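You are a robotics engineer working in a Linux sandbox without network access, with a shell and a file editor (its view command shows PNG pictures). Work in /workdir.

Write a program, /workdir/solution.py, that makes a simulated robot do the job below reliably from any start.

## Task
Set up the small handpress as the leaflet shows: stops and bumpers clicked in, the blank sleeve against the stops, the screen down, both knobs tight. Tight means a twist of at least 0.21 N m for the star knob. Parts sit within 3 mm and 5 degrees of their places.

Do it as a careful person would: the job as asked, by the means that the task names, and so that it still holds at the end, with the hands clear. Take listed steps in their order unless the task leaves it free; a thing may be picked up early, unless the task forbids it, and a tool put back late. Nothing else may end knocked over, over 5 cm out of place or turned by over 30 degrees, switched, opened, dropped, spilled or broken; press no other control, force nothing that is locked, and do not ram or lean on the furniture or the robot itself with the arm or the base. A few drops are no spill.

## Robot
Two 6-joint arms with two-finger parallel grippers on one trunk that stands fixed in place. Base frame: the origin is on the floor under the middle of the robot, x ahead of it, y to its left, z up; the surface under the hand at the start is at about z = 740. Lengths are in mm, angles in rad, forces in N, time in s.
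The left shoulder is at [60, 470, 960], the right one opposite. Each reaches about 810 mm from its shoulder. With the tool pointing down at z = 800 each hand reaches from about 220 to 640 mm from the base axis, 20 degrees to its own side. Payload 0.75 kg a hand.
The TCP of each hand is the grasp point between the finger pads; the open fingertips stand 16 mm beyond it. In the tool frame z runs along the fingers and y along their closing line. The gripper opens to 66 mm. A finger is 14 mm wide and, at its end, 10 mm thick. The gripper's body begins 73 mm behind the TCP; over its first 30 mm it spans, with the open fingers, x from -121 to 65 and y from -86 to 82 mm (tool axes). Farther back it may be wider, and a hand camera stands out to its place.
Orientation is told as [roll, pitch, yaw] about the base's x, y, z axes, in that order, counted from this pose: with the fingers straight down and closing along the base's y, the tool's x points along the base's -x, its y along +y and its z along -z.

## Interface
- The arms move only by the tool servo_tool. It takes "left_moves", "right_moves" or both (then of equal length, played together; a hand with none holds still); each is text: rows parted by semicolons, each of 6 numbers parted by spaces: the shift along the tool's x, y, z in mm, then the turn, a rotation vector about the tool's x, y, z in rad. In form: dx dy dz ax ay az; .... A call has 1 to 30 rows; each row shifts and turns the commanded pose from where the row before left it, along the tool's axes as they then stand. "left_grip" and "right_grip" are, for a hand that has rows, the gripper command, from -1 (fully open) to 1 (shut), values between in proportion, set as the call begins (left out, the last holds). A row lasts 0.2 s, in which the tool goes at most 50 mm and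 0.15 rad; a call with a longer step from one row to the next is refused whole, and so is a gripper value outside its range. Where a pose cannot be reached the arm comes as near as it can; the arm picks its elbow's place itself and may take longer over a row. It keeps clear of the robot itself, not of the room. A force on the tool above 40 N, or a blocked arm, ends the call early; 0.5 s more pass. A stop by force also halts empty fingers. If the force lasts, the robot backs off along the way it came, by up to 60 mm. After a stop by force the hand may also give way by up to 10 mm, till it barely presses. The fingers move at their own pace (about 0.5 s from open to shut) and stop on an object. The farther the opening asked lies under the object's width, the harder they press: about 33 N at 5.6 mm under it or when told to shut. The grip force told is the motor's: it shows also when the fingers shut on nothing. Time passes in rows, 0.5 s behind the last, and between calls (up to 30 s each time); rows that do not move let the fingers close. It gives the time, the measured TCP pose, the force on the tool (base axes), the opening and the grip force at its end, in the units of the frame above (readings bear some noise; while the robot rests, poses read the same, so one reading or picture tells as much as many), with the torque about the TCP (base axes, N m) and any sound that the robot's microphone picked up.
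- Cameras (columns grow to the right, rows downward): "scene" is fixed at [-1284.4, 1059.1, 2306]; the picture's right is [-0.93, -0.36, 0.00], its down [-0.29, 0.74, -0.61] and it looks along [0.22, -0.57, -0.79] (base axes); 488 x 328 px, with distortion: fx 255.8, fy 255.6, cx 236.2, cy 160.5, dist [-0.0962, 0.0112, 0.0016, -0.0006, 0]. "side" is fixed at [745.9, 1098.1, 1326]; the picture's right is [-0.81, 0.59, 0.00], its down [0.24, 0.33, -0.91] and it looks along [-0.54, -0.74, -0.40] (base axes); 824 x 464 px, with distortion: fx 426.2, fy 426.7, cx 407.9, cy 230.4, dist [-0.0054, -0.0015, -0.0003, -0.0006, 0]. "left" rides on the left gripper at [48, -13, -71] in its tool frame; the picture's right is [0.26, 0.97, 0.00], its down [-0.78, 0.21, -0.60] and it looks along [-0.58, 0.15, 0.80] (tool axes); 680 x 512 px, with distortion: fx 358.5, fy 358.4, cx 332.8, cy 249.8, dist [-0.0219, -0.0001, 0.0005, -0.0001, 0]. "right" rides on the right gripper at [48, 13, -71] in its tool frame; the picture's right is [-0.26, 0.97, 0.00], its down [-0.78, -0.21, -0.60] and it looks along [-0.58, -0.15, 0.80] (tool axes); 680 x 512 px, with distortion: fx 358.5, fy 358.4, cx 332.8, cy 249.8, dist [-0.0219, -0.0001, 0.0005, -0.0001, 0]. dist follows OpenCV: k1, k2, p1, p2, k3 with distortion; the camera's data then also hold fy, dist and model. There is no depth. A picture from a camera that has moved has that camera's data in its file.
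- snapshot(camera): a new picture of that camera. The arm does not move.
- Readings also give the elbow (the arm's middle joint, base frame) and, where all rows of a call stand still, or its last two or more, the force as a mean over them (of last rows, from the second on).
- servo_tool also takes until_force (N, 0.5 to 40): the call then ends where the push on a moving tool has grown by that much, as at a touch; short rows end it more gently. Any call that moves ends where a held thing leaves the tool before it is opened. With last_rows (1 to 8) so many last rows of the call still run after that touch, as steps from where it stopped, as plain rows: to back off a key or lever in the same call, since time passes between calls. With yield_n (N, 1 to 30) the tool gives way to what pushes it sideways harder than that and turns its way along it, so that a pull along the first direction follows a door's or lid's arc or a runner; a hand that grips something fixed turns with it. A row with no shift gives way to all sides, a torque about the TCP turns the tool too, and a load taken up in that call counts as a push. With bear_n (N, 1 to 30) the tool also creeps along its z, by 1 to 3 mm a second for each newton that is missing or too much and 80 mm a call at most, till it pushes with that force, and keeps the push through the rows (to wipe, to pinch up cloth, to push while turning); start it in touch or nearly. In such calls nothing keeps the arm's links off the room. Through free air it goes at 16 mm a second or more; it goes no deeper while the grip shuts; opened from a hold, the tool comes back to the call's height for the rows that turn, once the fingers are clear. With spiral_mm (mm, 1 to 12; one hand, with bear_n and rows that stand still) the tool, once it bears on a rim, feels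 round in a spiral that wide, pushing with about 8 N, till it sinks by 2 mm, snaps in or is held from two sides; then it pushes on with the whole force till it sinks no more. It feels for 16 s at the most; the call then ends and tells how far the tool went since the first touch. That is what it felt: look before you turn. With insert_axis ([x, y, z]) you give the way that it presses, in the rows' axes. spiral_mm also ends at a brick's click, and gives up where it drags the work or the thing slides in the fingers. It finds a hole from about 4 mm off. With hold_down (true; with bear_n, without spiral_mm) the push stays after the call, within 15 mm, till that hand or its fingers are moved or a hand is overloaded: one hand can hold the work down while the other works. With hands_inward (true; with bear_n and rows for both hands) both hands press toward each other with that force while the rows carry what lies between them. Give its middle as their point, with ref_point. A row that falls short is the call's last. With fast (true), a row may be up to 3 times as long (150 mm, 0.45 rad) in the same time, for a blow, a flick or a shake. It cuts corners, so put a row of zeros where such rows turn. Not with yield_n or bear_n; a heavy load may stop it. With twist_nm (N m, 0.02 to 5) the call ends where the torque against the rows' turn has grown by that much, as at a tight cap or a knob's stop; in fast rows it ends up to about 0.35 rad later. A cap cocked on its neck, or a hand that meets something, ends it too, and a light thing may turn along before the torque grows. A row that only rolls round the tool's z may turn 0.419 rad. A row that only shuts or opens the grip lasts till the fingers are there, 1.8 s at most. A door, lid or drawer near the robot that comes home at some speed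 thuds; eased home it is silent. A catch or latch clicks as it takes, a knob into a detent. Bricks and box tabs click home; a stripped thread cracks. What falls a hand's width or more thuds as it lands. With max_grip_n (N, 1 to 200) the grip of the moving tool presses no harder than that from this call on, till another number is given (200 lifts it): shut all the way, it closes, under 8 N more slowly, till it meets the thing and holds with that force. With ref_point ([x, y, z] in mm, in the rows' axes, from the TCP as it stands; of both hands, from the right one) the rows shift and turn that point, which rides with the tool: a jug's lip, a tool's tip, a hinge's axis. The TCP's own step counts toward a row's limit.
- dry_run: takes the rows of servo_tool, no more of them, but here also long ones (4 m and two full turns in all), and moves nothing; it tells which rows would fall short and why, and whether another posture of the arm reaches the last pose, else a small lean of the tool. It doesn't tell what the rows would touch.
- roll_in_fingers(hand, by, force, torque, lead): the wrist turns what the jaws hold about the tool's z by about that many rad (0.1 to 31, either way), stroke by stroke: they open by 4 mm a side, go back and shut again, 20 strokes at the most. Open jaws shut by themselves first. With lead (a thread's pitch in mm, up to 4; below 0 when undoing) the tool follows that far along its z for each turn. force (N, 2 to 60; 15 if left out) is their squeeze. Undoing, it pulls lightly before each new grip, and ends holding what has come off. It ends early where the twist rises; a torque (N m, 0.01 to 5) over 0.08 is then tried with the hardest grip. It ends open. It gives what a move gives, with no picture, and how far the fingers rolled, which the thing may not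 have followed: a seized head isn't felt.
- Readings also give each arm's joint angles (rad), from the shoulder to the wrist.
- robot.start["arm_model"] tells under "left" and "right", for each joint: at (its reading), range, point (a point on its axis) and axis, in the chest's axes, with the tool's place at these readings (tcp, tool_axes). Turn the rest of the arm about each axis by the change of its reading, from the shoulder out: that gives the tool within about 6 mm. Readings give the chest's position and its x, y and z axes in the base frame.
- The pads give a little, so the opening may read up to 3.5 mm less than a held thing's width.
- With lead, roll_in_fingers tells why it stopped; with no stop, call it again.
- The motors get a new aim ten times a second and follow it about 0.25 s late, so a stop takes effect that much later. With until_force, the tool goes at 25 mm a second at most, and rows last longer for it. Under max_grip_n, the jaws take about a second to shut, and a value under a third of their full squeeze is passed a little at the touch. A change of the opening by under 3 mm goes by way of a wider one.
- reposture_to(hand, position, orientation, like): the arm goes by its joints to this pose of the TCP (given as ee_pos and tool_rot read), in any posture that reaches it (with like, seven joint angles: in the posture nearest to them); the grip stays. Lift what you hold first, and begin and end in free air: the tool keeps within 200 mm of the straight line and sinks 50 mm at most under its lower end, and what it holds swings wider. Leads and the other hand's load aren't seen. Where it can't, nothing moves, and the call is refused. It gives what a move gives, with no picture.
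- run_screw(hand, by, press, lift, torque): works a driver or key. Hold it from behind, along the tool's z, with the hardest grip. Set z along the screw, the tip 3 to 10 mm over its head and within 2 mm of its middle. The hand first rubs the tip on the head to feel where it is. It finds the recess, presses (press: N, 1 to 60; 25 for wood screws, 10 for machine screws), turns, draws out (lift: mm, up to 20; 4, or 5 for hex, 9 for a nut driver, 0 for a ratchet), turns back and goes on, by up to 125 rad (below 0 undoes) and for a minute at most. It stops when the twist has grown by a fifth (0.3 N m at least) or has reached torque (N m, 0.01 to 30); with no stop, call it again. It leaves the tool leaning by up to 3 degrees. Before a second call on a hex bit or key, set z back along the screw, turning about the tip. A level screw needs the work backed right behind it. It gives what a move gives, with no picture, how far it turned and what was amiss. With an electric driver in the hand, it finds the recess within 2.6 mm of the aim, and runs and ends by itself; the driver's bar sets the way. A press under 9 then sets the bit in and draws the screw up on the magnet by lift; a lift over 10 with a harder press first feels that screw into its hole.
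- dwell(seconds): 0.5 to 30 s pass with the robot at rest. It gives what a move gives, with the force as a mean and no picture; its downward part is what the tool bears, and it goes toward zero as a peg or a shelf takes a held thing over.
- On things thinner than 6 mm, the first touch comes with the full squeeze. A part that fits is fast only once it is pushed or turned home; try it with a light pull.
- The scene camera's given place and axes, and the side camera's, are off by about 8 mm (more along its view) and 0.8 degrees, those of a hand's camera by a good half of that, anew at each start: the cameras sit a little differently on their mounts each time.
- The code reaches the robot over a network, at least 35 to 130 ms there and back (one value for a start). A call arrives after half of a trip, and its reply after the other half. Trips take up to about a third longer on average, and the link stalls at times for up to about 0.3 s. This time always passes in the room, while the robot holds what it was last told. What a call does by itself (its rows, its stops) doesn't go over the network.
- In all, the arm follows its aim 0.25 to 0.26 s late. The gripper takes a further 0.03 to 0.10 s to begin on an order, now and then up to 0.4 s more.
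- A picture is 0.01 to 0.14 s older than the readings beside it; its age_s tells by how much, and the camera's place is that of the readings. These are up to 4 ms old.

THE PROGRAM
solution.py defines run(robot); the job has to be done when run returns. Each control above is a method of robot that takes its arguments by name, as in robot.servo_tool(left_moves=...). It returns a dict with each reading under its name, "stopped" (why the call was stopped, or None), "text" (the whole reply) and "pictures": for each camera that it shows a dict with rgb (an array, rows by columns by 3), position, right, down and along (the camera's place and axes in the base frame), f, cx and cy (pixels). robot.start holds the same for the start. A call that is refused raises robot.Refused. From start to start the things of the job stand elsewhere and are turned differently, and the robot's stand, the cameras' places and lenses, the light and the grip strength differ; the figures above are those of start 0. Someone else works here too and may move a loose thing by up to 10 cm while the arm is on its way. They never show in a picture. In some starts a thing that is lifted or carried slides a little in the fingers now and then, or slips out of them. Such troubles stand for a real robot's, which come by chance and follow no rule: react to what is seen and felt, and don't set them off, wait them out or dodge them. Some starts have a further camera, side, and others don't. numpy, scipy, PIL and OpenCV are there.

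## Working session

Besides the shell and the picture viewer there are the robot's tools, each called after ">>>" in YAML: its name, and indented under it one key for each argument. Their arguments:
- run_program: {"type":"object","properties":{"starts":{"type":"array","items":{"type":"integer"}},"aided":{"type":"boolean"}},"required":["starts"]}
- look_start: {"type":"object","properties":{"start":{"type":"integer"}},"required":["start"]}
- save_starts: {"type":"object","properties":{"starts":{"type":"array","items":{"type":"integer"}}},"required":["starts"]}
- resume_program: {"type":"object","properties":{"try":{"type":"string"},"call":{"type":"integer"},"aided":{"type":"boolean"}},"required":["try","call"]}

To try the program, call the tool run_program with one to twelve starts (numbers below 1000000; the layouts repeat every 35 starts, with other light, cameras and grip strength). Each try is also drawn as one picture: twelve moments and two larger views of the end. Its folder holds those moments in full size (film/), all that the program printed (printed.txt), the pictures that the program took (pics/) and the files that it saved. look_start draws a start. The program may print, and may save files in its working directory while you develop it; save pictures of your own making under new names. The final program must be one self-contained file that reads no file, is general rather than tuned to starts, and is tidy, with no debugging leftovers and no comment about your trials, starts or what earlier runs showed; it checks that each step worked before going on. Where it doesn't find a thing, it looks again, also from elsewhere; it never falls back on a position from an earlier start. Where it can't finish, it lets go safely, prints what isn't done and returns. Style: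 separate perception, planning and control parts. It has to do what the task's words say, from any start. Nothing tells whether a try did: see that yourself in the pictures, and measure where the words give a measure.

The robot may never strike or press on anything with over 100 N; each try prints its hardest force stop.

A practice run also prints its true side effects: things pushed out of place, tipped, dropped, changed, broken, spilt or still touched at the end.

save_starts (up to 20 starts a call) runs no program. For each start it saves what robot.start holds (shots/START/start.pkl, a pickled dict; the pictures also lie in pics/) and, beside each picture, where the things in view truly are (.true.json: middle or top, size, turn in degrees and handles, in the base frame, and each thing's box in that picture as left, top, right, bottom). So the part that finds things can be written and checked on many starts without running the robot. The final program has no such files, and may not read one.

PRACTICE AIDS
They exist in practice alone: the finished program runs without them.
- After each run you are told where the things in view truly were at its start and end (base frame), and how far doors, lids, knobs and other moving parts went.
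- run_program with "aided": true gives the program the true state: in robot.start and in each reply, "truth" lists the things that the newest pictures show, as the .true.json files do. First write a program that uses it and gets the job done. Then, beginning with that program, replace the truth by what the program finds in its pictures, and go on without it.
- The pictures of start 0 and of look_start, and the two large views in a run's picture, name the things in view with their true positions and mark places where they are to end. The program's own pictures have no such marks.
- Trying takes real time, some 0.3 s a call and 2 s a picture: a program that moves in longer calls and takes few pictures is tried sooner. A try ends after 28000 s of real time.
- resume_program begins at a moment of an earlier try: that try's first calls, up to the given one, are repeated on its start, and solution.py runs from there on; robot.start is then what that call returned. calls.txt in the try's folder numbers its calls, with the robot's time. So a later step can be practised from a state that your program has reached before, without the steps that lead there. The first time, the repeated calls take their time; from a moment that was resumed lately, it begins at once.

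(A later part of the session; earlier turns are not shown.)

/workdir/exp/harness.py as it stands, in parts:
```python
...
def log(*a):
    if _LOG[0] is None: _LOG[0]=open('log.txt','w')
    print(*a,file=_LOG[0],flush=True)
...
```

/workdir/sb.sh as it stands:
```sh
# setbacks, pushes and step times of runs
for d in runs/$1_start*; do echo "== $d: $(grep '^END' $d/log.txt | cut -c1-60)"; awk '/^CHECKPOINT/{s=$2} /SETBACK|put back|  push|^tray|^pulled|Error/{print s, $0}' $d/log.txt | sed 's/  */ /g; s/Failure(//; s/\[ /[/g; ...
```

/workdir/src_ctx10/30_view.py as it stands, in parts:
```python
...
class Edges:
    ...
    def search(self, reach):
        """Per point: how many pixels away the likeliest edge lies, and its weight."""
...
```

```bash
cd /workdir; bash sb.sh 054; awk '/CHECKPOINT s3 /{p=1} p' runs/054_start81/log.txt | sed 's/  */ /g; s/\[ /[/g; s/ \]/]/g; s/een z786.0//' | grep -v "^ tap" | grep "^T\|miss\|reach\|strokes\|SETB" | cut -c1-150 | head -120
```

```text
== runs/054_start81: END 5 t 1705.9 peak MB 446.38 cpu 416.528105246
s0 pulled 41 [-44.61 -2.19 -0.16] [-36.26 1.17 -0.22]
s1 SETBACK 'the fingers missed the jaw') t 217 137 
s2 SETBACK 'the jaw is not where it was') t 384 246 
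s3 SETBACK 'the knob is not where it was') t 941 546 
s4 SETBACK 'the knob is not where it was') t 1356 736 
  (+6 repeats)
== runs/054_start86: END 5 t 1566.8 peak MB 460.664 cpu 315.412683563
s0 pulled 41 [-44.19 -1.89 -1.57] [-32.72 -0.25 0.87]
s0 pulled 8 [-10.08 -1.3 -3.19] [-34.51 -0.3 0.83]
s1 SETBACK 'the fingers missed the jaw') t 249 155 
s1 SETBACK 'the jaw is not to be found') t 326 207 
s2 tray [-41. 0. 0.] [-38.92 0.71 0.05] [-39.1 0.49 0.1]
s3 SETBACK 'the knob is not where it was') t 802 482 
  (+1 repeats)
 reach knob right tilt -5 61.5 [1.06 3.83 0. -0. 0. 0.23] 0.22 0.22
SETBACK Failure('the knob is not where it was') t 941 546 
 miss knob [-209.73 -355.28 -56.32 -0.01 -0.03 0.]
 reach knob right tilt -5 61.5 [-0.74 0.03 -0.11 -0.01 0.04 -0.16] 0.60 0.65
 reach knob left tilt 30 61.5 [0.99 3.69 -0.02 0.04 0.01 -0.29] 0.49 0.33
SETBACK Failure('the knob is not where it was') t 1010 589 
 miss knob [-204.47 -116.98 -11.31 -0.04 0.05 -0.]
 reach knob left tilt 30 61.5 [1.11 1.55 -0.12 0.08 -0.01 -1.08] 0.64 0.56
T move21 bed 436.0 0.0 -88.00 | een z783.0 y-1.0 t1.0 | jaw z797.0 y-2.0 t1.0 | jaw z797.0 y2.0 t1.0 | k 573.0 80.0 836.0 | tip 580.4 70.8 837.6 o29.5
T move1 bed 436.0 0.0 -88.00 | een z783.0 y-1.0 t1.0 | jaw z797.0 y-2.0 t1.0 | jaw z797.0 y2.0 t1.0 | k 575.0 78.0 827.0 | tip 581.9 68.4 829.0 o29.5
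T move1 bed 436.0 0.0 -88.00 | een z783.0 y-1.0 t1.0 | jaw z797.0 y-2.0 t1.0 | jaw z797.0 y2.0 t1.0 | k 575.0 76.0 828.0 | tip 581.8 66.2 829.0 o29.5
T move8 bed 436.0 0.0 -88.00 | een z784.0 y-1.0 t1.0 | jaw z798.0 y-2.0 t1.0 | jaw z798.0 y2.0 t1.0 | k 574.0 77.0 822.0 | tip 581.6 67.5 824.2 o29.5
T move6 bed 436.0 0.0 -88.00 | een z784.0 y-1.0 t1.0 | jaw z798.0 y-2.0 t1.0 | jaw z798.0 y2.0 t1.0 | k 574.0 77.0 822.0 | tip 581.5 67.4 824.2 o29.5
T move6 bed 436.0 0.0 -88.00 | een z784.0 y-1.0 t1.0 | jaw z798.0 y-2.0 t1.0 | jaw z798.0 y2.0 t1.0 | k 574.0 77.0 822.0 | tip 580.5 66.1 824.0 o29.5
T move3 bed 436.0 0.0 -88.00 | een z784.0 y0.0 t1.0 | jaw z798.0 y-2.0 t1.0 | jaw z798.0 y2.0 t1.0 | k 574.0 78.0 822.0 | tip 579.8 66.6 824.0 o29.5
T move1 bed 436.0 0.0 -88.00 | een z784.0 y0.0 t1.0 | jaw z798.0 y-2.0 t1.0 | jaw z798.0 y2.0 t1.0 | k 574.0 78.0 822.0 | tip 579.9 66.5 823.9 o29.5
T move7 bed 436.0 0.0 -88.00 | een z784.0 y0.0 t1.0 | jaw z798.0 y-2.0 t1.0 | jaw z798.0 y2.0 t1.0 | k 574.0 78.0 822.0 | tip 578.7 65.5 824.2 o29.5
T grip1 bed 436.0 0.0 -88.00 | een z784.0 y0.0 t1.0 | jaw z798.0 y-2.0 t1.0 | jaw z798.0 y2.0 t1.0 | k 574.0 78.0 822.0 | tip 578.6 65.5 822.5 o61.8
T move4 bed 436.0 0.0 -88.00 | een z784.0 y0.0 t1.0 | jaw z798.0 y-2.0 t1.0 | jaw z798.0 y2.0 t1.0 | k 574.0 78.0 822.0 | tip 577.7 67.2 849.0 o61.8
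 miss knob [0.98 -0.02 5.94 0.34 1.3 0.]
T move8 bed 436.0 0.0 -88.00 | een z784.0 y0.0 t1.0 | jaw z798.0 y-2.0 t1.0 | jaw z798.0 y2.0 t1.0 | k 574.0 78.0 822.0 | tip 532.1 56.1 878.3 o61.8
T move5 bed 436.0 0.0 -88.00 | een z784.0 y0.0 t1.0 | jaw z798.0 y-2.0 t1.0 | jaw z798.0 y2.0 t1.0 | k 574.0 78.0 822.0 | tip 584.4 70.2 849.9 o61.8
 reach knob left tilt 45 61.5 [0.14 -0.11 -0.03 -0.06 0.06 -0.65] 0.71 0.53
T move2 bed 436.0 0.0 -88.00 | een z784.0 y0.0 t1.0 | jaw z798.0 y-2.0 t1.0 | jaw z798.0 y2.0 t1.0 | k 574.0 78.0 822.0 | tip 583.3 69.1 834.0 o61.8
T move2 bed 436.0 0.0 -88.00 | een z784.0 y0.0 t1.0 | jaw z798.0 y-2.0 t1.0 | jaw z798.0 y2.0 t1.0 | k 574.0 78.0 822.0 | tip 582.8 69.4 824.7 o61.8
T move3 bed 436.0 0.0 -88.00 | een z784.0 y0.0 t1.0 | jaw z798.0 y-2.0 t1.0 | jaw z798.0 y2.0 t1.0 | k 574.0 78.0 822.0 | tip 582.2 68.6 824.3 o61.8
T move1 bed 436.0 0.0 -88.00 | een z784.0 y0.0 t1.0 | jaw z798.0 y-2.0 t1.0 | jaw z798.0 y2.0 t1.0 | k 574.0 78.0 822.0 | tip 583.1 69.4 824.3 o61.8
 strokes 45.0 110.0
T move2 bed 436.0 0.0 -88.00 | een z784.0 y0.0 t1.0 | jaw z798.0 y-2.0 t1.0 | jaw z798.0 y2.0 t1.0 | k 574.0 78.0 822.0 | tip 584.4 70.2 826.2 o61.8
T grip1 bed 436.0 0.0 -88.00 | een z784.0 y0.0 t1.0 | jaw z798.0 y-2.0 t1.0 | jaw z798.0 y2.0 t1.0 | k 574.0 78.0 822.0 | tip 584.6 70.5 825.3 o30.1
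T turn15 bed 436.0 0.0 -88.00 | een z784.0 y0.0 t1.0 | jaw z797.0 y-2.0 t1.0 | jaw z797.0 y2.0 t1.0 | k 573.0 78.0 822.0 | tip 577.3 61.0 825.5 o30.1
T grip1 bed 436.0 1.0 -88.00 | een z784.0 y0.0 t1.0 | jaw z797.0 y-2.0 t1.0 | jaw z797.0 y2.0 t1.0 | k 573.0 78.0 822.0 | tip 579.3 64.3 825.0 o44.1
T move16 bed 436.0 1.0 -88.00 | een z784.0 y0.0 t1.0 | jaw z797.0 y-2.0 t1.0 | jaw z797.0 y2.0 t1.0 | k 573.0 78.0 822.0 | tip 584.1 71.2 823.6 o44.1
T grip1 bed 436.0 1.0 -88.00 | een z784.0 y0.0 t1.0 | jaw z797.0 y-2.0 t1.0 | jaw z797.0 y2.0 t1.0 | k 573.0 78.0 822.0 | tip 583.9 70.6 823.5 o30.5
T turn15 bed 436.0 1.0 -88.00 | een z784.0 y0.0 t1.0 | jaw z797.0 y-2.0 t1.0 | jaw z797.0 y2.0 t1.0 | k 573.0 78.0 821.0 | tip 577.1 61.4 823.9 o30.5
T grip1 bed 436.0 1.0 -88.00 | een z784.0 y0.0 t1.0 | jaw z797.0 y-2.0 t1.0 | jaw z797.0 y2.0 t1.0 | k 573.0 78.0 821.0 | tip 578.4 64.2 823.0 o44.7
T move16 bed 436.0 1.0 -88.00 | een z784.0 y0.0 t1.0 | jaw z797.0 y-2.0 t1.0 | jaw z797.0 y2.0 t1.0 | k 573.0 78.0 821.0 | tip 583.3 70.6 823.0 o44.7
T grip1 bed 436.0 1.0 -88.00 | een z784.0 y0.0 t1.0 | jaw z797.0 y-2.0 t1.0 | jaw z797.0 y2.0 t1.0 | k 573.0 78.0 821.0 | tip 583.2 70.6 822.8 o30.4
T turn15 bed 436.0 1.0 -88.00 | een z784.0 y0.0 t1.0 | jaw z797.0 y-2.0 t1.0 | jaw z797.0 y2.0 t1.0 | k 573.0 78.0 821.0 | tip 577.2 62.0 823.1 o30.4
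T grip1 bed 436.0 1.0 -88.00 | een z784.0 y0.0 t1.0 | jaw z797.0 y-2.0 t1.0 | jaw z797.0 y2.0 t1.0 | k 573.0 78.0 821.0 | tip 577.3 63.8 822.1 o43.7
T move16 bed 436.0 1.0 -88.00 | een z784.0 y0.0 t1.0 | jaw z797.0 y-2.0 t1.0 | jaw z797.0 y1.0 t1.0 | k 573.0 78.0 821.0 | tip 583.9 70.6 822.9 o43.7
T grip1 bed 436.0 1.0 -88.00 | een z784.0 y0.0 t1.0 | jaw z797.0 y-2.0 t1.0 | jaw z797.0 y1.0 t1.0 | k 573.0 78.0 821.0 | tip 583.8 70.6 822.9 o30.0
T turn15 bed 436.0 1.0 -88.00 | een z784.0 y0.0 t1.0 | jaw z797.0 y-2.0 t1.0 | jaw z797.0 y1.0 t1.0 | k 573.0 78.0 820.0 | tip 576.8 61.5 823.0 o30.0
T grip1 bed 436.0 1.0 -88.00 | een z784.0 y0.0 t1.0 | jaw z797.0 y-2.0 t1.0 | jaw z797.0 y1.0 t1.0 | k 573.0 78.0 820.0 | tip 577.9 64.1 822.4 o44.0
T move16 bed 436.0 1.0 -88.00 | een z784.0 y0.0 t1.0 | jaw z797.0 y-2.0 t1.0 | jaw z797.0 y2.0 t1.0 | k 573.0 78.0 820.0 | tip 583.7 70.5 823.4 o44.0
T grip1 bed 436.0 1.0 -88.00 | een z784.0 y0.0 t1.0 | jaw z797.0 y-2.0 t1.0 | jaw z797.0 y2.0 t1.0 | k 573.0 78.0 820.0 | tip 583.6 70.5 823.3 o30.3
T turn15 bed 436.0 1.0 -88.00 | een z784.0 y0.0 t1.0 | jaw z797.0 y-2.0 t1.0 | jaw z797.0 y2.0 t1.0 | k 573.0 78.0 820.0 | tip 576.9 61.3 823.6 o30.4
T grip1 bed 436.0 1.0 -88.00 | een z784.0 y0.0 t1.0 | jaw z797.0 y-2.0 t1.0 | jaw z797.0 y2.0 t1.0 | k 573.0 78.0 820.0 | tip 577.8 64.0 822.0 o44.4
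T move16 bed 436.0 1.0 -88.00 | een z784.0 y0.0 t1.0 | jaw z797.0 y-2.0 t1.0 | jaw z797.0 y2.0 t1.0 | k 573.0 78.0 820.0 | tip 583.5 70.5 822.8 o44.4
T grip1 bed 436.0 1.0 -88.00 | een z784.0 y0.0 t1.0 | jaw z797.0 y-2.0 t1.0 | jaw z797.0 y2.0 t1.0 | k 573.0 78.0 820.0 | tip 583.6 70.6 822.7 o30.5
T turn15 bed 436.0 1.0 -88.00 | een z784.0 y0.0 t1.0 | jaw z797.0 y-2.0 t1.0 | jaw z797.0 y2.0 t1.0 | k 573.0 78.0 820.0 | tip 576.7 61.3 822.9 o30.6
T grip1 bed 436.0 1.0 -88.00 | een z784.0 y0.0 t1.0 | jaw z797.0 y-2.0 t1.0 | jaw z797.0 y2.0 t1.0 | k 573.0 78.0 820.0 | tip 577.7 64.0 821.2 o44.8
T move16 bed 436.0 1.0 -88.00 | een z784.0 y0.0 t1.0 | jaw z797.0 y-2.0 t1.0 | jaw z797.0 y2.0 t1.0 | k 573.0 78.0 820.0 | tip 583.9 70.7 821.7 o44.8
T grip1 bed 436.0 1.0 -88.00 | een z784.0 y0.0 t1.0 | jaw z797.0 y-2.0 t1.0 | jaw z797.0 y2.0 t1.0 | k 573.0 78.0 820.0 | tip 583.9 70.7 821.7 o30.1
T turn15 bed 436.0 1.0 -88.00 | een z783.0 y0.0 t1.0 | jaw z797.0 y-2.0 t1.0 | jaw z797.0 y2.0 t1.0 | k 573.0 78.0 819.0 | tip 576.6 60.9 821.9 o30.1
T grip1 bed 436.0 1.0 -88.00 | een z783.0 y0.0 t1.0 | jaw z797.0 y-2.0 t1.0 | jaw z797.0 y2.0 t1.0 | k 573.0 78.0 819.0 | tip 577.2 63.8 820.8 o44.3
T move16 bed 436.0 1.0 -88.00 | een z783.0 y0.0 t1.0 | jaw z797.0 y-2.0 t1.0 | jaw z797.0 y1.0 t1.0 | k 573.0 78.0 819.0 | tip 584.1 70.9 822.2 o44.3
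T grip1 bed 436.0 1.0 -88.00 | een z783.0 y0.0 t1.0 | jaw z797.0 y-2.0 t1.0 | jaw z797.0 y1.0 t1.0 | k 573.0 78.0 819.0 | tip 583.9 70.8 821.9 o30.6
T turn15 bed 436.0 1.0 -88.00 | een z783.0 y0.0 t1.0 | jaw z797.0 y-2.0 t1.0 | jaw z797.0 y1.0 t1.0 | k 573.0 78.0 819.0 | tip 576.5 60.7 822.5 o30.6
T grip1 bed 436.0 1.0 -88.00 | een z783.0 y0.0 t1.0 | jaw z797.0 y-2.0 t1.0 | jaw z797.0 y1.0 t1.0 | k 573.0 78.0 819.0 | tip 577.6 63.5 820.5 o44.6
T move16 bed 436.0 1.0 -88.00 | een z783.0 y0.0 t1.0 | jaw z797.0 y-2.0 t1.0 | jaw z797.0 y1.0 t1.0 | k 573.0 78.0 819.0 | tip 584.3 70.4 821.6 o44.6
T grip1 bed 436.0 1.0 -88.00 | een z783.0 y0.0 t1.0 | jaw z797.0 y-2.0 t1.0 | jaw z797.0 y1.0 t1.0 | k 573.0 78.0 819.0 | tip 584.0 70.6 821.1 o30.8
T turn15 bed 436.0 1.0 -88.00 | een z783.0 y0.0 t1.0 | jaw z797.0 y-2.0 t1.0 | jaw z797.0 y1.0 t1.0 | k 573.0 78.0 819.0 | tip 576.9 60.4 821.8 o30.4
T grip1 bed 436.0 1.0 -88.00 | een z783.0 y0.0 t1.0 | jaw z797.0 y-2.0 t1.0 | jaw z797.0 y1.0 t1.0 | k 573.0 78.0 819.0 | tip 577.8 63.4 820.2 o43.6
T move16 bed 436.0 1.0 -88.00 | een z783.0 y0.0 t1.0 | jaw z797.0 y-2.0 t1.0 | jaw z797.0 y1.0 t1.0 | k 573.0 78.0 819.0 | tip 584.5 69.9 821.2 o43.6
T grip1 bed 436.0 0.0 -88.00 | een z783.0 y0.0 t1.0 | jaw z797.0 y-2.0 t1.0 | jaw z797.0 y1.0 t1.0 | k 573.0 78.0 819.0 | tip 584.2 70.5 820.9 o30.2
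T turn15 bed 436.0 0.0 -88.00 | een z783.0 y0.0 t1.0 | jaw z797.0 y-2.0 t1.0 | jaw z797.0 y1.0 t1.0 | k 573.0 78.0 818.0 | tip 576.8 60.3 821.3 o30.2
T grip1 bed 436.0 0.0 -88.00 | een z783.0 y0.0 t1.0 | jaw z797.0 y-2.0 t1.0 | jaw z797.0 y1.0 t1.0 | k 573.0 78.0 818.0 | tip 577.8 64.0 819.8 o44.1
T move16 bed 436.0 0.0 -88.00 | een z783.0 y0.0 t1.0 | jaw z797.0 y-2.0 t1.0 | jaw z797.0 y2.0 t1.0 | k 573.0 78.0 818.0 | tip 584.6 69.6 820.9 o44.1
T grip1 bed 436.0 0.0 -88.00 | een z783.0 y0.0 t1.0 | jaw z797.0 y-2.0 t1.0 | jaw z797.0 y2.0 t1.0 | k 573.0 78.0 818.0 | tip 584.7 70.5 821.0 o30.4
T turn15 bed 436.0 0.0 -88.00 | een z783.0 y0.0 t1.0 | jaw z797.0 y-2.0 t1.0 | jaw z797.0 y2.0 t1.0 | k 573.0 78.0 818.0 | tip 576.9 59.8 821.0 o30.4
T grip1 bed 436.0 0.0 -88.00 | een z783.0 y0.0 t1.0 | jaw z797.0 y-2.0 t1.0 | jaw z797.0 y2.0 t1.0 | k 573.0 78.0 818.0 | tip 578.5 63.4 819.5 o44.5
T move16 bed 436.0 0.0 -88.00 | een z783.0 y0.0 t1.0 | jaw z797.0 y-2.0 t1.0 | jaw z797.0 y2.0 t1.0 | k 573.0 78.0 818.0 | tip 584.8 68.9 820.5 o44.5
T grip1 bed 436.0 0.0 -88.00 | een z783.0 y0.0 t1.0 | jaw z797.0 y-2.0 t1.0 | jaw z797.0 y2.0 t1.0 | k 573.0 77.0 818.0 | tip 585.0 70.2 820.0 o30.6
T turn15 bed 436.0 0.0 -88.00 | een z783.0 y0.0 t1.0 | jaw z797.0 y-2.0 t1.0 | jaw z797.0 y2.0 t1.0 | k 573.0 77.0 818.0 | tip 577.1 59.2 820.4 o30.9
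T grip1 bed 436.0 0.0 -88.00 | een z783.0 y0.0 t1.0 | jaw z797.0 y-2.0 t1.0 | jaw z797.0 y2.0 t1.0 | k 573.0 77.0 818.0 | tip 579.0 63.8 818.2 o43.9
T move16 bed 436.0 0.0 -88.00 | een z783.0 y0.0 t1.0 | jaw z797.0 y-2.0 t1.0 | jaw z797.0 y2.0 t1.0 | k 573.0 77.0 818.0 | tip 584.7 70.2 818.5 o43.9
T grip1 bed 436.0 0.0 -88.00 | een z783.0 y0.0 t1.0 | jaw z797.0 y-2.0 t1.0 | jaw z797.0 y2.0 t1.0 | k 573.0 77.0 818.0 | tip 584.7 70.3 818.4 o30.6
T turn15 bed 436.0 0.0 -88.00 | een z783.0 y0.0 t1.0 | jaw z797.0 y-2.0 t1.0 | jaw z797.0 y2.0 t1.0 | k 573.0 77.0 817.0 | tip 576.0 60.2 816.8 o30.7
T grip1 bed 436.0 0.0 -88.00 | een z783.0 y0.0 t1.0 | jaw z797.0 y-2.0 t1.0 | jaw z797.0 y2.0 t1.0 | k 573.0 77.0 817.0 | tip 579.4 63.0 818.2 o44.3
T move16 bed 436.0 0.0 -88.00 | een z783.0 y0.0 t1.0 | jaw z797.0 y-2.0 t1.0 | jaw z797.0 y3.0 t1.0 | k 573.0 77.0 817.0 | tip 584.2 70.5 818.2 o44.3
T grip1 bed 436.0 0.0 -88.00 | een z783.0 y0.0 t1.0 | jaw z797.0 y-2.0 t1.0 | jaw z797.0 y3.0 t1.0 | k 573.0 78.0 817.0 | tip 584.0 70.2 818.1 o30.0
T turn15 bed 436.0 0.0 -88.00 | een z783.0 y0.0 t1.0 | jaw z797.0 y-2.0 t1.0 | jaw z797.0 y3.0 t1.0 | k 573.0 78.0 817.0 | tip 576.8 60.3 818.3 o30.0
T grip1 bed 436.0 0.0 -88.00 | een z783.0 y0.0 t1.0 | jaw z797.0 y-2.0 t1.0 | jaw z797.0 y3.0 t1.0 | k 573.0 78.0 817.0 | tip 577.6 62.9 816.7 o44.5
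T move16 bed 436.0 0.0 -88.00 | een z783.0 y0.0 t1.0 | jaw z797.0 y-2.0 t1.0 | jaw z797.0 y3.0 t1.0 | k 573.0 78.0 817.0 | tip 584.4 70.1 817.7 o44.5
T grip1 bed 436.0 0.0 -88.00 | een z783.0 y0.0 t1.0 | jaw z797.0 y-2.0 t1.0 | jaw z797.0 y3.0 t1.0 | k 573.0 77.0 817.0 | tip 584.2 70.2 817.5 o30.8
T turn15 bed 436.0 0.0 -88.00 | een z783.0 y0.0 t1.0 | jaw z797.0 y-2.0 t1.0 | jaw z797.0 y3.0 t1.0 | k 573.0 77.0 817.0 | tip 576.7 60.1 817.5 o30.7
T grip1 bed 436.0 0.0 -88.00 | een z783.0 y0.0 t1.0 | jaw z797.0 y-2.0 t1.0 | jaw z797.0 y3.0 t1.0 | k 573.0 77.0 817.0 | tip 577.7 62.4 816.2 o43.8
T move16 bed 436.0 0.0 -88.00 | een z783.0 y0.0 t1.0 | jaw z797.0 y-2.0 t1.0 | jaw z797.0 y2.0 t1.0 | k 573.0 77.0 817.0 | tip 583.9 70.1 817.0 o43.8
T grip1 bed 436.0 0.0 -88.00 | een z783.0 y0.0 t1.0 | jaw z797.0 y-2.0 t1.0 | jaw z797.0 y2.0 t1.0 | k 573.0 77.0 817.0 | tip 583.9 70.0 816.9 o30.5
T turn15 bed 436.0 0.0 -88.00 | een z783.0 y0.0 t1.0 | jaw z797.0 y-2.0 t1.0 | jaw z797.0 y2.0 t1.0 | k 573.0 77.0 817.0 | tip 577.0 60.8 817.2 o30.6
T grip1 bed 436.0 0.0 -88.00 | een z783.0 y0.0 t1.0 | jaw z797.0 y-2.0 t1.0 | jaw z797.0 y2.0 t1.0 | k 573.0 77.0 817.0 | tip 577.4 62.0 816.2 o44.6
T move16 bed 436.0 0.0 -88.00 | een z783.0 y0.0 t1.0 | jaw z797.0 y-2.0 t1.0 | jaw z797.0 y3.0 t1.0 | k 573.0 77.0 817.0 | tip 584.4 70.1 817.1 o44.6
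T grip1 bed 436.0 0.0 -88.00 | een z783.0 y0.0 t1.0 | jaw z797.0 y-2.0 t1.0 | jaw z797.0 y3.0 t1.0 | k 573.0 77.0 817.0 | tip 584.4 70.1 817.2 o30.1
T turn15 bed 436.0 0.0 -88.00 | een z783.0 y0.0 t1.0 | jaw z797.0 y-2.0 t1.0 | jaw z797.0 y3.0 t1.0 | k 573.0 77.0 816.0 | tip 577.1 59.8 817.2 o30.1
T grip1 bed 436.0 0.0 -88.00 | een z783.0 y0.0 t1.0 | jaw z797.0 y-2.0 t1.0 | jaw z797.0 y3.0 t1.0 | k 573.0 77.0 816.0 | tip 578.5 62.4 816.8 o44.0
T move16 bed 436.0 0.0 -88.00 | een z783.0 y0.0 t1.0 | jaw z797.0 y-2.0 t1.0 | jaw z797.0 y3.0 t1.0 | k 573.0 77.0 816.0 | tip 584.2 69.3 816.4 o44.0
T grip1 bed 436.0 0.0 -88.00 | een z783.0 y0.0 t1.0 | jaw z797.0 y-2.0 t1.0 | jaw z797.0 y3.0 t1.0 | k 573.0 77.0 816.0 | tip 584.3 69.9 816.2 o30.7
T turn15 bed 436.0 0.0 -88.00 | een z785.0 y0.0 t1.0 | jaw z796.0 y-2.0 t1.0 | jaw z796.0 y3.0 t1.0 | k 573.0 77.0 816.0 | tip 576.6 60.5 815.4 o30.2
T grip1 bed 436.0 0.0 -88.00 | een z785.0 y0.0 t1.0 | jaw z796.0 y-2.0 t1.0 | jaw z796.0 y3.0 t1.0 | k 573.0 77.0 816.0 | tip 577.9 62.4 815.3 o44.3
T move16 bed 436.0 0.0 -88.00 | een z785.0 y0.0 t1.0 | jaw z796.0 y-2.0 t1.0 | jaw z796.0 y3.0 t1.0 | k 573.0 77.0 816.0 | tip 583.7 70.1 815.1 o44.3
T grip1 bed 436.0 0.0 -88.00 | een z785.0 y0.0 t1.0 | jaw z796.0 y-2.0 t1.0 | jaw z796.0 y3.0 t1.0 | k 573.0 77.0 816.0 | tip 583.7 69.9 815.1 o30.8
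T turn15 bed 436.0 0.0 -88.00 |  y0.0 t0.0 | jaw z796.0 y-2.0 t0.0 | jaw z796.0 y3.0 t0.0 | k 573.0 77.0 816.0 | tip 577.1 60.6 815.5 o30.6
T grip1 bed 436.0 0.0 -88.00 |  y0.0 t0.0 | jaw z796.0 y-2.0 t0.0 | jaw z796.0 y3.0 t0.0 | k 573.0 77.0 816.0 | tip 577.0 61.9 813.4 o44.0
T move16 bed 436.0 0.0 -88.00 |  y0.0 t0.0 | jaw z796.0 y-2.0 t0.0 | jaw z796.0 y3.0 t0.0 | k 573.0 78.0 816.0 | tip 583.9 70.1 814.6 o44.0
T grip1 bed 436.0 0.0 -88.00 |  y0.0 t0.0 | jaw z796.0 y-2.0 t0.0 | jaw z796.0 y3.0 t0.0 | k 573.0 78.0 816.0 | tip 583.7 70.1 814.4 o30.2
T turn15 bed 436.0 1.0 -88.00 |  y0.0 t0.0 | jaw z796.0 y-2.0 t0.0 | jaw z796.0 y3.0 t0.0 | k 573.0 78.0 816.0 | tip 582.9 67.6 814.6 o30.6
T grip1 bed 436.0 1.0 -88.00 |  y0.0 t0.0 | jaw z796.0 y-2.0 t0.0 | jaw z796.0 y3.0 t0.0 | k 573.0 78.0 816.0 | tip 582.6 67.2 814.6 o44.3
T move2 bed 436.0 1.0 -88.00 |  y0.0 t0.0 | jaw z796.0 y-2.0 t0.0 | jaw z796.0 y3.0 t0.0 | k 573.0 78.0 816.0 | tip 583.1 68.9 816.7 o44.3
T grip1 bed 436.0 1.0 -88.00 |  y0.0 t0.0 | jaw z796.0 y-2.0 t0.0 | jaw z796.0 y3.0 t0.0 | k 573.0 78.0 816.0 | tip 583.2 68.2 817.0 o29.9
T turn51 bed 436.0 1.0 -88.00 |  y0.0 t0.0 | jaw z796.0 y-2.0 t0.0 | jaw z796.0 y3.0 t0.0 | k 573.0 78.0 816.0 | tip 583.1 68.0 817.0 o29.9
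T grip1 bed 436.0 1.0 -88.00 |  y0.0 t0.0 | jaw z796.0 y-2.0 t0.0 | jaw z796.0 y3.0 t0.0 | k 573.0 78.0 816.0 | tip 583.2 67.9 817.1 o43.8
T move2 bed 436.0 1.0 -88.00 |  y0.0 t0.0 | jaw z796.0 y-2.0 t0.0 | jaw z796.0 y3.0 t0.0 | k 573.0 78.0 816.0 | tip 584.1 68.8 818.5 o43.8
T grip1 bed 436.0 1.0 -88.00 |  y0.0 t0.0 | jaw z796.0 y-2.0 t0.0 | jaw z796.0 y3.0 t0.0 | k 573.0 79.0 816.0 | tip 583.9 68.3 818.8 o30.0
T turn51 bed 436.0 1.0 -88.00 |  y0.0 t0.0 | jaw z796.0 y-2.0 t0.0 | jaw z796.0 y3.0 t0.0 | k 573.0 79.0 816.0 | tip 583.7 67.9 818.7 o29.9
T grip1 bed 436.0 1.0 -88.00 |  y0.0 t0.0 | jaw z796.0 y-2.0 t0.0 | jaw z796.0 y3.0 t0.0 | k 573.0 79.0 816.0 | tip 583.7 67.9 818.7 o43.7
T move4 bed 436.0 1.0 -88.00 |  y0.0 t0.0 | jaw z796.0 y-2.0 t0.0 | jaw z796.0 y3.0 t0.0 | k 573.0 79.0 816.0 | tip 583.2 68.5 850.0 o43.7
T move15 bed 436.0 1.0 -88.00 |  y0.0 t0.0 | jaw z796.0 y-2.0 t0.0 | jaw z796.0 y3.0 t0.0 | k 573.0 79.0 816.0 | tip 523.9 137.1 863.7 o65.8
T move9 bed 436.0 1.0 -88.00 |  y0.0 t0.0 | jaw z796.0 y-2.0 t0.0 | jaw z796.0 y3.0 t0.0 | k 573.0 79.0 816.0 | tip 492.6 61.9 864.2 o65.8
 miss knob [0.17 -0.2 -0.4 0.1 -0. -0.]
```

```bash
cd /workdir; for r in 054_start81 054_start86; do echo == $r; python3 - $r <<'E'
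import re,sys
p=None;n=0
for l in open('/workdir/runs/%s/log.txt'%sys.argv[1]):
    if l.startswith('T '):
        n+=1
        k=(re.findall(r'(?:jaw|een) z\S+ y(\S+)',l), l.split()[5])
        if k!=p: print(n,re.sub(r'\.0\b','',l.strip())[:170])
        p=k
    elif re.search('CHECKP|strokes|SETB|miss jaw',l): print(re.sub(' +',' ',l.strip())[:100])
E
done
```

```text
== 054_start81
CHECKPOINT s0 55 93.0
CHECKPOINT s1 123 197.0
SETBACK Failure('the fingers missed the jaw') t 217 137
miss jaw [ 36.4 -473.18 -50.15 0. 0.05 8.11]
SETBACK Failure('the fingers missed the jaw') t 251 163
miss jaw [ 22.3 -480.18 -49.6 -0.09 0.04 7.83]
miss jaw [-0.12 0.21 0.35 -0.32 -1.99 2.89]
CHECKPOINT s2 243 377.8
SETBACK Failure('the jaw is not where it was') t 384 246
miss jaw [-310.95 -334.88 -42.67 3.21 -13.65 26.54]
SETBACK Failure('the jaw is not where it was') t 479 309
SETBACK Failure('the jaw is not to be found') t 553 359
SETBACK Failure('the jaw is not to be found') t 655 409
SETBACK Failure('the jaw is not to be found') t 759 462
miss jaw [-238.74 120.41 -3.64 0.05 -0.01 88.28]
miss jaw [ 0.07 0.1 0.39 0.01 -0.01 -2. ]
CHECKPOINT s3 544 937.0
SETBACK Failure('the knob is not where it was') t 941 546
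SETBACK Failure('the knob is not where it was') t 1010 589
1 T move21   bed 436 0 -88.00 | een z783 y-1 t1 | jaw z797 y-2 t1 | jaw z797 y2 t1 | k 573 80 836 | tip 580.4 70.8 837.6 o29.5
7 T move3    bed 436 0 -88.00 | een z784 y0 t1 | jaw z798 y-2 t1 | jaw z798 y2 t1 | k 574 78 822 | tip 579.8 66.6 824 o29.5
strokes 45.0 110.0
30 T move16   bed 436 1 -88.00 | een z784 y0 t1 | jaw z797 y-2 t1 | jaw z797 y1 t1 | k 573 78 821 | tip 583.9 70.6 822.9 o43.7
34 T move16   bed 436 1 -88.00 | een z784 y0 t1 | jaw z797 y-2 t1 | jaw z797 y2 t1 | k 573 78 820 | tip 583.7 70.5 823.4 o44
46 T move16   bed 436 1 -88.00 | een z783 y0 t1 | jaw z797 y-2 t1 | jaw z797 y1 t1 | k 573 78 819 | tip 584.1 70.9 822.2 o44.3
58 T move16   bed 436 0 -88.00 | een z783 y0 t1 | jaw z797 y-2 t1 | jaw z797 y2 t1 | k 573 78 818 | tip 584.6 69.6 820.9 o44.1
70 T move16   bed 436 0 -88.00 | een z783 y0 t1 | jaw z797 y-2 t1 | jaw z797 y3 t1 | k 573 77 817 | tip 584.2 70.5 818.2 o44.3
78 T move16   bed 436 0 -88.00 | een z783 y0 t1 | jaw z797 y-2 t1 | jaw z797 y2 t1 | k 573 77 817 | tip 583.9 70.1 817 o43.8
82 T move16   bed 436 0 -88.00 | een z783 y0 t1 | jaw z797 y-2 t1 | jaw z797 y3 t1 | k 573 77 817 | tip 584.4 70.1 817.1 o44.6
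CHECKPOINT s4 733 1347.6
SETBACK Failure('the knob is not where it was') t 1356 736
strokes 45.0 90.0
216 T move13   bed 436 0 -88.00 | een z786 y0 t0 | jaw z796 y-1 t0 | jaw z796 y3 t0 | k 573 77 816 | k 575 -19 816 | tip 576.7 -22.1 815.5 o44.2
221 T grip1    bed 435 0 -88.00 | een z786 y-1 t0 | jaw z796 y-1 t0 | jaw z796 y3 t0 | k 572 77 816 | k 575 -19 816 | tip 576.9 -21.9 815.1 o30.3
229 T grip1    bed 435 0 -89.00 | een z786 y0 t0 | jaw z796 y-1 t0 | jaw z796 y4 t0 | k 572 76 816 | k 574 -20 816 | tip 578.6 -21.1 818.4 o30.4
== 054_start86
CHECKPOINT s0 32 30.6
CHECKPOINT s1 120 189.7
SETBACK Failure('the fingers missed the jaw') t 249 155
SETBACK Failure('the jaw is not to be found') t 326 207
SETBACK Failure('the jaw is not to be found') t 424 256
miss jaw [-250.38 -116.54 -3.55 0.03 -0.05 -79.49]
miss jaw [-0.07 -0.13 -0.21 -0.97 -2.68 0.16]
CHECKPOINT s2 366 636.9
miss jaw [-0.54 -0.89 0.82 -0.18 -1.5 0.15]
CHECKPOINT s3 458 769.7
SETBACK Failure('the knob is not where it was') t 802 482
1 T move22   bed 436 0 -88.00 | een z783 y0 t1 | jaw z797 y1 t1 | jaw z797 y0 t1 | k 574 77 837 | tip 586.7 78.4 839.1 o30.7
8 T move3    bed 435 1 -88.00 | een z783 y1 t1 | jaw z797 y1 t1 | jaw z797 y1 t1 | k 571 79 822 | tip 583.7 80.8 824.6 o30.7
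strokes 40.0 105.0
21 T grip1    bed 435 0 -88.00 | een z783 y0 t1 | jaw z797 y1 t1 | jaw z797 y0 t1 | k 572 78 822 | tip 587.3 80.3 825.2 o30.9
30 T turn14   bed 435 1 -88.00 | een z783 y1 t1 | jaw z797 y1 t1 | jaw z797 y1 t1 | k 571 79 821 | tip 584.2 76.1 823.6 o30.7
34 T turn14   bed 435 1 -87.00 | een z783 y0 t1 | jaw z797 y0 t1 | jaw z797 y0 t1 | k 571 80 820 | tip 584.1 76.4 824 o30.7
37 T grip1    bed 435 1 -88.00 | een z783 y1 t1 | jaw z797 y1 t1 | jaw z797 y1 t1 | k 571 80 820 | tip 587.6 81.8 824.3 o30.8
42 T turn14   bed 435 1 -87.00 | een z783 y0 t1 | jaw z797 y0 t1 | jaw z797 y0 t1 | k 570 80 820 | tip 583.7 76.2 822.8 o30.2
57 T grip1    bed 435 1 -88.00 | een z783 y1 t1 | jaw z797 y1 t1 | jaw z797 y1 t1 | k 571 79 819 | tip 587.1 81 822.2 o30.4
60 T move15   bed 435 1 -88.00 | een z783 y1 t1 | jaw z797 y2 t1 | jaw z797 y1 t1 | k 571 79 819 | tip 588.3 81.7 822.6 o44.3
66 T turn14   bed 435 1 -87.00 | een z783 y0 t1 | jaw z797 y1 t1 | jaw z797 y0 t1 | k 570 80 818 | tip 583.5 75.8 822.2 o30.1
69 T grip1    bed 435 1 -88.00 | een z783 y1 t1 | jaw z797 y2 t1 | jaw z797 y1 t1 | k 571 80 818 | tip 587.2 81.5 821.4 o30.8
101 T grip1    bed 435 0 -88.00 | een z786 y0 t0 | jaw z796 y2 t0 | jaw z796 y0 t0 | k 571 79 816 | tip 590.4 81.6 821.9 o31.3
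102 T turn14   bed 435 1 -88.00 | een z786 y1 t0 | jaw z796 y2 t0 | jaw z796 y1 t0 | k 570 80 816 | tip 590 79.3 821.6 o31.3
105 T grip1    bed 435 1 -88.00 | een z786 y0 t0 | jaw z796 y2 t0 | jaw z796 y0 t0 | k 571 79 816 | tip 591.5 79.7 824.5 o30
CHECKPOINT s4 642 1176.1
129 T move6    bed 436 1 -88.00 | een z786 y1 t0 | jaw z796 y2 t0 | jaw z796 y0 t0 | k 571 79 816 | k 575 -17 822 | tip 592 -10.4 828.9 o30.5
strokes 50.0 80.0
145 T grip1    bed 435 0 -88.00 | een z786 y0 t0 | jaw z796 y2 t0 | jaw z796 y0 t0 | k 571 79 816 | k 575 -17 822 | tip 589 -3.1 825.6 o30.7
228 T move12   bed 435 -1 -88.00 | een z786 y0 t0 | jaw z796 y2 t0 | jaw z796 y-1 t0 | k 571 77 816 | k 574 -19 817 | tip 586.7 -7.6 821.4 o43.9
236 T move12   bed 434 -1 -88.00 | een z786 y0 t0 | jaw z796 y2 t0 | jaw z796 y0 t0 | k 571 77 816 | k 574 -19 816 | tip 586.3 -8.3 820.9 o43.6
```

```bash
cd /workdir; for r in 054_start81 054_start86; do echo == $r; awk '/CHECKPOINT s1 /{p=1} /CHECKPOINT s3 /{p=0} p' runs/$r/log.txt | sed 's/  */ /g; s/\[ /[/g; s/ \]/]/g' | grep -v "^ tap\|^T\|drag" | cut -c1-130; done
```

```text
== 054_start81
CHECKPOINT s1 123 197.0
leg jaw [622.29 -404.72 745.17] 4.3 staged t 197
 reach jaw right tilt 5 66.0 [-0.72 0.71 -0.2 0. 0.11 0.02] 0.78 0.72
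 missed 0.0 42
SETBACK Failure('the fingers missed the jaw') t 217 137 
 recognise bed 0.70 [-0.86 -0.42 -0.65 -0.38 -0.92 0.16]
 bed [0.06 -0.03 1.13 0.03 0. -0.11] 0.75
 recognise jaw 0.55 [-0.26 -0.12 0.19 0.01 -0.02 0.09]
 miss jaw [36.4 -473.18 -50.15 0. 0.05 8.11]
leg jaw [621.31 -404.14 745.16] 4.5 staged t 236
 reach jaw right tilt 15 66.0 [0.65 0.22 -0.1 0.02 0.03 -0.08] 0.84 0.64
 missed 55.7 42
SETBACK Failure('the fingers missed the jaw') t 251 163 
 recognise bed 0.69 [0.09 0.09 -1.33 -0.36 -1.05 0.1]
 bed [0.12 -0.08 1.31 0.12 -0.04 -0.11] 0.74
 recognise jaw 0.10 [1.09 1.92 2.18 -0. 0. -1.8]
 search jaw 0.70 [607. -411. 745.] t0 y9 0.16 [589. -315. 773.] t180 y-176
 miss jaw [22.3 -480.18 -49.6 -0.09 0.04 7.83]
leg jaw [607.46 -411.37 745.2] 5.0 staged t 278
 reach jaw right tilt -5 66.0 [-0.33 0.06 -0.19 -0. 0.09 0.31] 0.75 0.62
 inhand [-1.29 0.05 -3.49 -0.19 -0.42 0.33] 0.61 open 40.9
leg jaw [606.74 -411.97 775.56] 3.9 held staged t 302
 inhand [0.06 0.02 0.03 -0.1 0.41 -0.01] 0.68 open 40.9
 bed [-0.5 -0.63 -0.78 -0.1 0.03 0.38] 0.73
 set [0.38 -0.2 -1.58 -0.4 -0.08 -0.1]
leg jaw [455.06 -48.52 794.71] 1.1 t 315
 reach jaw left tilt 35 66.0 [1.1 2.63 -0.18 0.14 -0.01 -1.11] 0.58 0.45
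 inhand [-1.44 -0.17 1.04 -0.03 0.77 0.94] 0.56 open 40.7
leg jaw [456.04 -46. 816.73] 0.6 held t 330
 inhand [0.26 -0.14 0.16 0.22 -0.72 -0.04] 0.60 open 40.7
 bed [0.3 -0.46 -0.28 -0.04 0.07 0.17] 0.68
 found jaw left 3 [-0.39 0.39 -2.05] 2.50 [0.78 0.1 -0.62]
 jaw left 2.8440880455436854 [0.07 -0.02 2.84 -0.9 1.73 0.96]
 bed [1.3 1.43 0.09 -0.07 -0.03 -0.62] 0.80
 recognise jaw 0.82 [1.92 0.19 -2.43 0.61 -3.74 1.32]
 miss jaw [-0.12 0.21 0.35 -0.32 -1.99 2.89]
CHECKPOINT s2 243 377.8
leg jaw [284.99 -368.49 749.43] 5.7 staged t 378
 reach jaw right tilt -25 66.0 [-1.85 4.54 -0. -0. 0. -2.04] 0.11 0.11
SETBACK Failure('the jaw is not where it was') t 384 246 
 recognise bed 0.68 [-1.16 -0.12 -0.28 0.03 -0.47 0.36]
 bed [0.03 -0.15 0.9 0.07 0. -0.3] 0.78
 recognise jaw 0.07 [-2.49 3.05 -0.74 0. -0. -0.73]
 search jaw 0.70 [273. -368. 752.] t14 y28 0.30 [337. -231. 763.] t180 y66
 miss jaw [-310.95 -334.88 -42.67 3.21 -13.65 26.54]
leg jaw [273.32 -367.72 752.04] 4.9 staged t 413
 reach jaw right tilt -20 66.0 [0.03 0.07 -0.14 0.01 0. 0.31] 0.75 0.31
 inhand [-0.03 -0.13 -0.02 -0.08 3.22 0.19] 0.66 open 41.0
leg jaw [273.32 -368.17 781.48] 4.5 held staged t 433
 inhand [0.05 -0.11 0.02 -0.04 0.08 -0.22] 0.65 open 41.0
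 bed [-1.18 -0.27 -0.25 -0.04 0.02 0.31] 0.68
 set [-1.26 0.25 -2.42 0.14 0.28 -0.15]
leg jaw [337.83 -56.25 794.92] 2.2 t 447
 reach jaw right tilt 40 66.0 [0.37 -3.47 -0.14 -0.16 0.04 0.15] 0.45 0.36
 inhand [1.96 0.07 3.03 0.16 -14.39 -0.86] 0.48 open 40.8
leg jaw [336.91 -60.56 819.26] 7.1 held staged t 462
 inhand [0.69 0.28 -5.08 0.15 15.66 -0.42] 0.46 open 40.8
 bed [0. 0. 0.23 -0.03 -0.03 0.] 0.00
 set [0.02 -0.44 0.58 -0.16 -0.21 -0.17]
leg jaw [336.03 81.03 794.99] 1.8 t 476
 reach jaw right tilt 45 66.0 [0.94 3.11 -0.08 -0.12 -0.06 -0.] 0.51 0.32
SETBACK Failure('the jaw is not where it was') t 479 309 
 recognise bed 0.67 [1. 0.35 -0.43 -0.52 -1.03 -0.12]
 bed [0.05 -0.11 0.97 0.05 0.02 -0.15] 0.79
 bed [0.97 0.14 -0.26 -0.11 -0.04 -0.04] 0.79
 recognise jaw 0.00 [2.83 0.85 -4.49 -0. -0.01 -1.58]
 search jaw 0.26 [296. 94. 799.] t180 y-104 0.10 [482. -33. 805.] t180 y115
 search jaw 0.48 [339. 95. 799.] t173 y116 0.43 [581. 72. 808.] t180 y-101
SETBACK Failure('the jaw is not to be found') t 553 359 
 recognise bed 0.68 [-1. -0.03 -0.69 0.01 -0.41 0.29]
 bed [0.01 -0.14 0.88 0.04 0. -0.3] 0.78
 bed [0.87 0.1 -0.02 -0.11 -0.01 0.01] 0.78
 recognise jaw 0.00 [2.67 0.63 -4.37 -0.01 -0.01 -1.54]
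 search jaw 0.28 [296. 88. 799.] t180 y9 0.15 [348. 230. 774.] t180 y-69
 search jaw 0.44 [339. 89. 799.] t1 y89 0.36 [706. -112. 750.] t14 y6
SETBACK Failure('the jaw is not to be found') t 655 409 
 recognise bed 0.68 [-1.05 -0.02 -0.63 -0.02 -0.37 0.29]
 bed [0.17 -0.13 0.79 0.04 0.03 -0.26] 0.80
 bed [0.98 0.17 -0.14 -0.08 -0.06 -0.03] 0.77
 recognise jaw 0.00 [2.6 0.96 -3.97 -0. -0.01 -1.52]
 search jaw 0.27 [296. 88. 800.] t180 y-37 0.22 [350. 230. 771.] t180 y-180
 search jaw 0.44 [339. 94. 799.] t180 y-14 0.38 [580. 75. 810.] t180 y-117
SETBACK Failure('the jaw is not to be found') t 759 462 
 recognise bed 0.69 [-1.16 0.05 -0.57 -0.03 -0.31 0.28]
 bed [0.25 -0.04 0.7 0.01 0.04 -0.21] 0.83
 bed [0.87 0.14 -0.37 -0.07 -0.09 -0.06] 0.77
 recognise jaw 0.00 [2.74 0.96 -4.5 -0.01 -0.01 -1.53]
 search jaw 0.23 [296. 95. 800.] t180 y-71 0.08 [490. 98. 801.] t180 y-176
 search jaw 0.73 [339. 89. 791.] t0 y90 0.24 [575. 77. 811.] t168 y26
 miss jaw [-238.74 120.41 -3.64 0.05 -0.01 88.28]
leg jaw [338.57 88.94 791.3] 3.2 t 860
 reach jaw right tilt 45 66.0 [-2.57 0.76 0.04 0.26 -0.1 0.55] 0.74 0.64
 inhand [-1.25 0.05 -0.69 -0.03 -0.53 -0.85] 0.68 open 40.7
leg jaw [335.07 88.98 813.76] 1.0 held t 905
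 inhand [0.05 0.06 0.08 -0.06 0.04 -0.02] 0.64 open 40.7
 bed [0.27 0.1 -0.38 0.1 0.08 0.16] 0.57
 found jaw right 1 [-1.62 -0.27 -8.06] 0.16 [0.8 -0.09 -0.59]
 jaw left 2.331529155455655 [-0.64 0.53 2.33 2.41 2.86 -0.3]
 bed [-1.8 -0.03 0.11 -0.01 -0. -0.06] 0.68
 recognise jaw 0.68 [-1.11 -0.59 -1.83 -2.46 -2.83 -1.75]
 miss jaw [0.07 0.1 0.39 0.01 -0.01 -2.]
== 054_start86
CHECKPOINT s1 120 189.7
leg jaw [344.01 -338.78 753.91] 3.8 staged t 190
 reach jaw right tilt -5 66.0 [-0.01 -0.63 -0.15 -0.01 -0.03 -0.63] 0.66 0.53
 inhand [-0.9 -0.59 -0.65 -0.12 -11.04 -0.53] 0.43 open 40.5
leg jaw [345.71 -341.68 785.98] 3.4 held staged t 208
 inhand [-0.36 -0.7 4.86 -0.03 4.96 0.12] 0.33 open 40.5
 bed [-0.8 1.24 -1.12 0.23 0.08 0.] 0.68
 set [0.78 2.05 2.64 0.65 0.28 0.11]
leg jaw [350.44 -39.82 797.37] 1.1 t 231
 reach jaw left tilt 35 66.0 [-2.16 2.94 -0.08 -0.04 -0.03 -0.93] 0.36 0.46
 missed 0.0 42
SETBACK Failure('the fingers missed the jaw') t 249 155 
 recognise bed 0.63 [0.91 -1.21 1.77 -0.18 -0.14 0.1]
 bed [0.11 -0.21 -0.04 -0.09 -0.07 -0.02] 0.68
 bed [0.34 -0.95 -0.61 -0. -0.14 0.1] 0.78
 recognise jaw 0.08 [-2.12 -3.48 -0.62 -0. -0. 0.52]
 search jaw 0.30 [368. 20. 783.] t180 y-144 0.30 [376. -149. 755.] t180 y163
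 search jaw 0.34 [760. -113. 754.] t167 y-18 0.29 [578. -405. 768.] t180 y161
SETBACK Failure('the jaw is not to be found') t 326 207 
 recognise bed 0.57 [-0.62 1.39 0.29 -0.15 -0.06 0.]
 bed [0.41 -0.71 0.07 0.06 -0.08 -0.08] 0.61
 bed [0.16 -1.17 -0.69 -0.19 -0.13 0.08] 0.75
 recognise jaw 0.10 [-1.83 -3.58 -1.54 -0. -0. 0.59]
 search jaw 0.19 [251. -187. 750.] t180 y19 0.12 [345. -37. 801.] t0 y-89
 search jaw 0.39 [759. -111. 754.] t180 y-35 0.22 [679. -316. 760.] t180 y108
SETBACK Failure('the jaw is not to be found') t 424 256 
 recognise bed 0.60 [-0.08 2.49 -3.2 -0.16 -1.05 0.24]
 bed [-1.31 0.34 2.4 0.05 -0.05 -0.46] 0.74
 bed [-0.19 -0.5 -0.21 0.01 0.06 -0.01] 0.80
 recognise jaw 0.03 [0.55 -1.19 0.94 0. -0. 10.33]
 search jaw 0.35 [341. -62. 793.] t0 y101 0.31 [425. -95. 787.] t180 y83
 search jaw 0.74 [338. -45. 794.] t0 y-78 0.26 [434. -88. 788.] t180 y178
 miss jaw [-250.38 -116.54 -3.55 0.03 -0.05 -79.49]
leg jaw [338.05 -45.26 793.58] 4.1 staged t 529
 reach jaw right tilt -15 66.0 [0.67 1.19 -0.13 0.01 0.02 -0.67] 0.73 0.60
 inhand [0.96 -0.6 0.51 -0.09 1.68 -0.53] 0.61 open 35.9
leg jaw [338.2 -43.11 818.48] 3.4 held staged t 577
 inhand [0.01 -0.08 -0. 0.08 0.02 -0.06] 0.67 open 35.9
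 bed [0.53 0.02 0.21 -0.04 -0.03 0.05] 0.77
 set [1.99 1.34 2.32 -0.07 -0.27 0.07]
leg jaw [351.89 -41.04 797.32] 1.2 t 588
 reach jaw left tilt 30 66.0 [2.86 -1.3 -0.04 0.01 -0.02 -0.96] 0.32 0.36
 inhand [1.18 0.37 2.99 -0.17 -2.09 1.17] 0.45 open 40.8
leg jaw [354.17 -40.28 812.81] 0.7 held t 605
 inhand [0.6 0.36 0.22 0.01 0.84 -0.13] 0.70 open 40.8
 bed [-0.68 -0.62 0.09 -0.04 0.04 -0.05] 0.50
 found jaw left 1 [-0.55 1.17 -6.37] -0.25 [0.63 0.13 -0.76]
 jaw left 1.1432945795168052 [-0.57 1.19 1.14 -0.13 0.91 -0.2]
 bed [1.62 1.25 -0.78 -0.16 -0.03 -0.18] 0.57
 recognise jaw 0.73 [2.36 -0.44 -2.28 -0.91 -3.65 0.19]
 miss jaw [-0.07 -0.13 -0.21 -0.97 -2.68 0.16]
CHECKPOINT s2 366 636.9
leg jaw [678.09 -311. 745.9] inf t 637
 recognise jaw 0.59 [1.73 0.41 1.46 -0. 0. 0.4]
leg jaw [679.82 -310.58 747.36] inf t 646
 reach tray right tilt 5 50.0 [-0.06 0.17 0.1 0.1 -0.04 0.05] 0.71 0.58
 recognise tray 0.73 [-0.12 -0.4 0.24 -0.03 0.11 -0.69]
tray [-41. 0. 0.] [-38.92 0.71 0.05] [-39.1 0.49 0.1]
 recognise jaw 0.58 [-0.47 -0.23 0.1 -0.01 -0. 0.51]
leg jaw [679.35 -310.81 747.46] 4.9 staged t 681
 reach jaw right tilt 5 66.0 [-0.59 -0.05 -0.19 0.04 0.04 -0.19] 0.61 0.46
 inhand [0.2 -0.04 0.16 0.04 2.4 0.72] 0.63 open 40.8
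leg jaw [677.06 -310.11 771.39] 4.6 held staged t 693
 inhand [-0.01 -0.06 0.01 -0.03 -0.16 -0.04] 0.66 open 40.8
 bed [-1.19 -0.05 1.26 0.19 -0. 0.16] 0.40
 set [-0.3 -0.94 -0.51 0.24 0.18 0.05]
leg jaw [465.49 -44.36 796.85] 2.1 t 706
 reach jaw right tilt 50 66.0 [-1.36 0.52 -0.17 0.15 -0.13 1.23] 0.73 0.63
 inhand [0.27 -0.13 0.17 0.04 -0.21 -0.83] 0.63 open 40.8
leg jaw [462.62 -44.35 824.9] 1.2 held t 718
 inhand [0.21 -0.05 0.13 0.06 -0.15 0.56] 0.59 open 40.8
 bed [-0.23 -1.68 1.48 0.07 -0.07 0.92] 0.51
 found jaw right 3 [-1.03 -0.48 -5.11] 0.10 [0.92 -0.07 -0.39]
 jaw left 1.664444243290177 [-0.39 -0.5 1.66 1.14 2.16 -0.6]
 bed [-1.72 1.47 -0.29 0.06 0.07 -0.55] 0.73
 recognise jaw 0.69 [-1.97 -0.3 -1.32 -1.21 -3.59 0.2]
 miss jaw [-0.54 -0.89 0.82 -0.18 -1.5 0.15]
```

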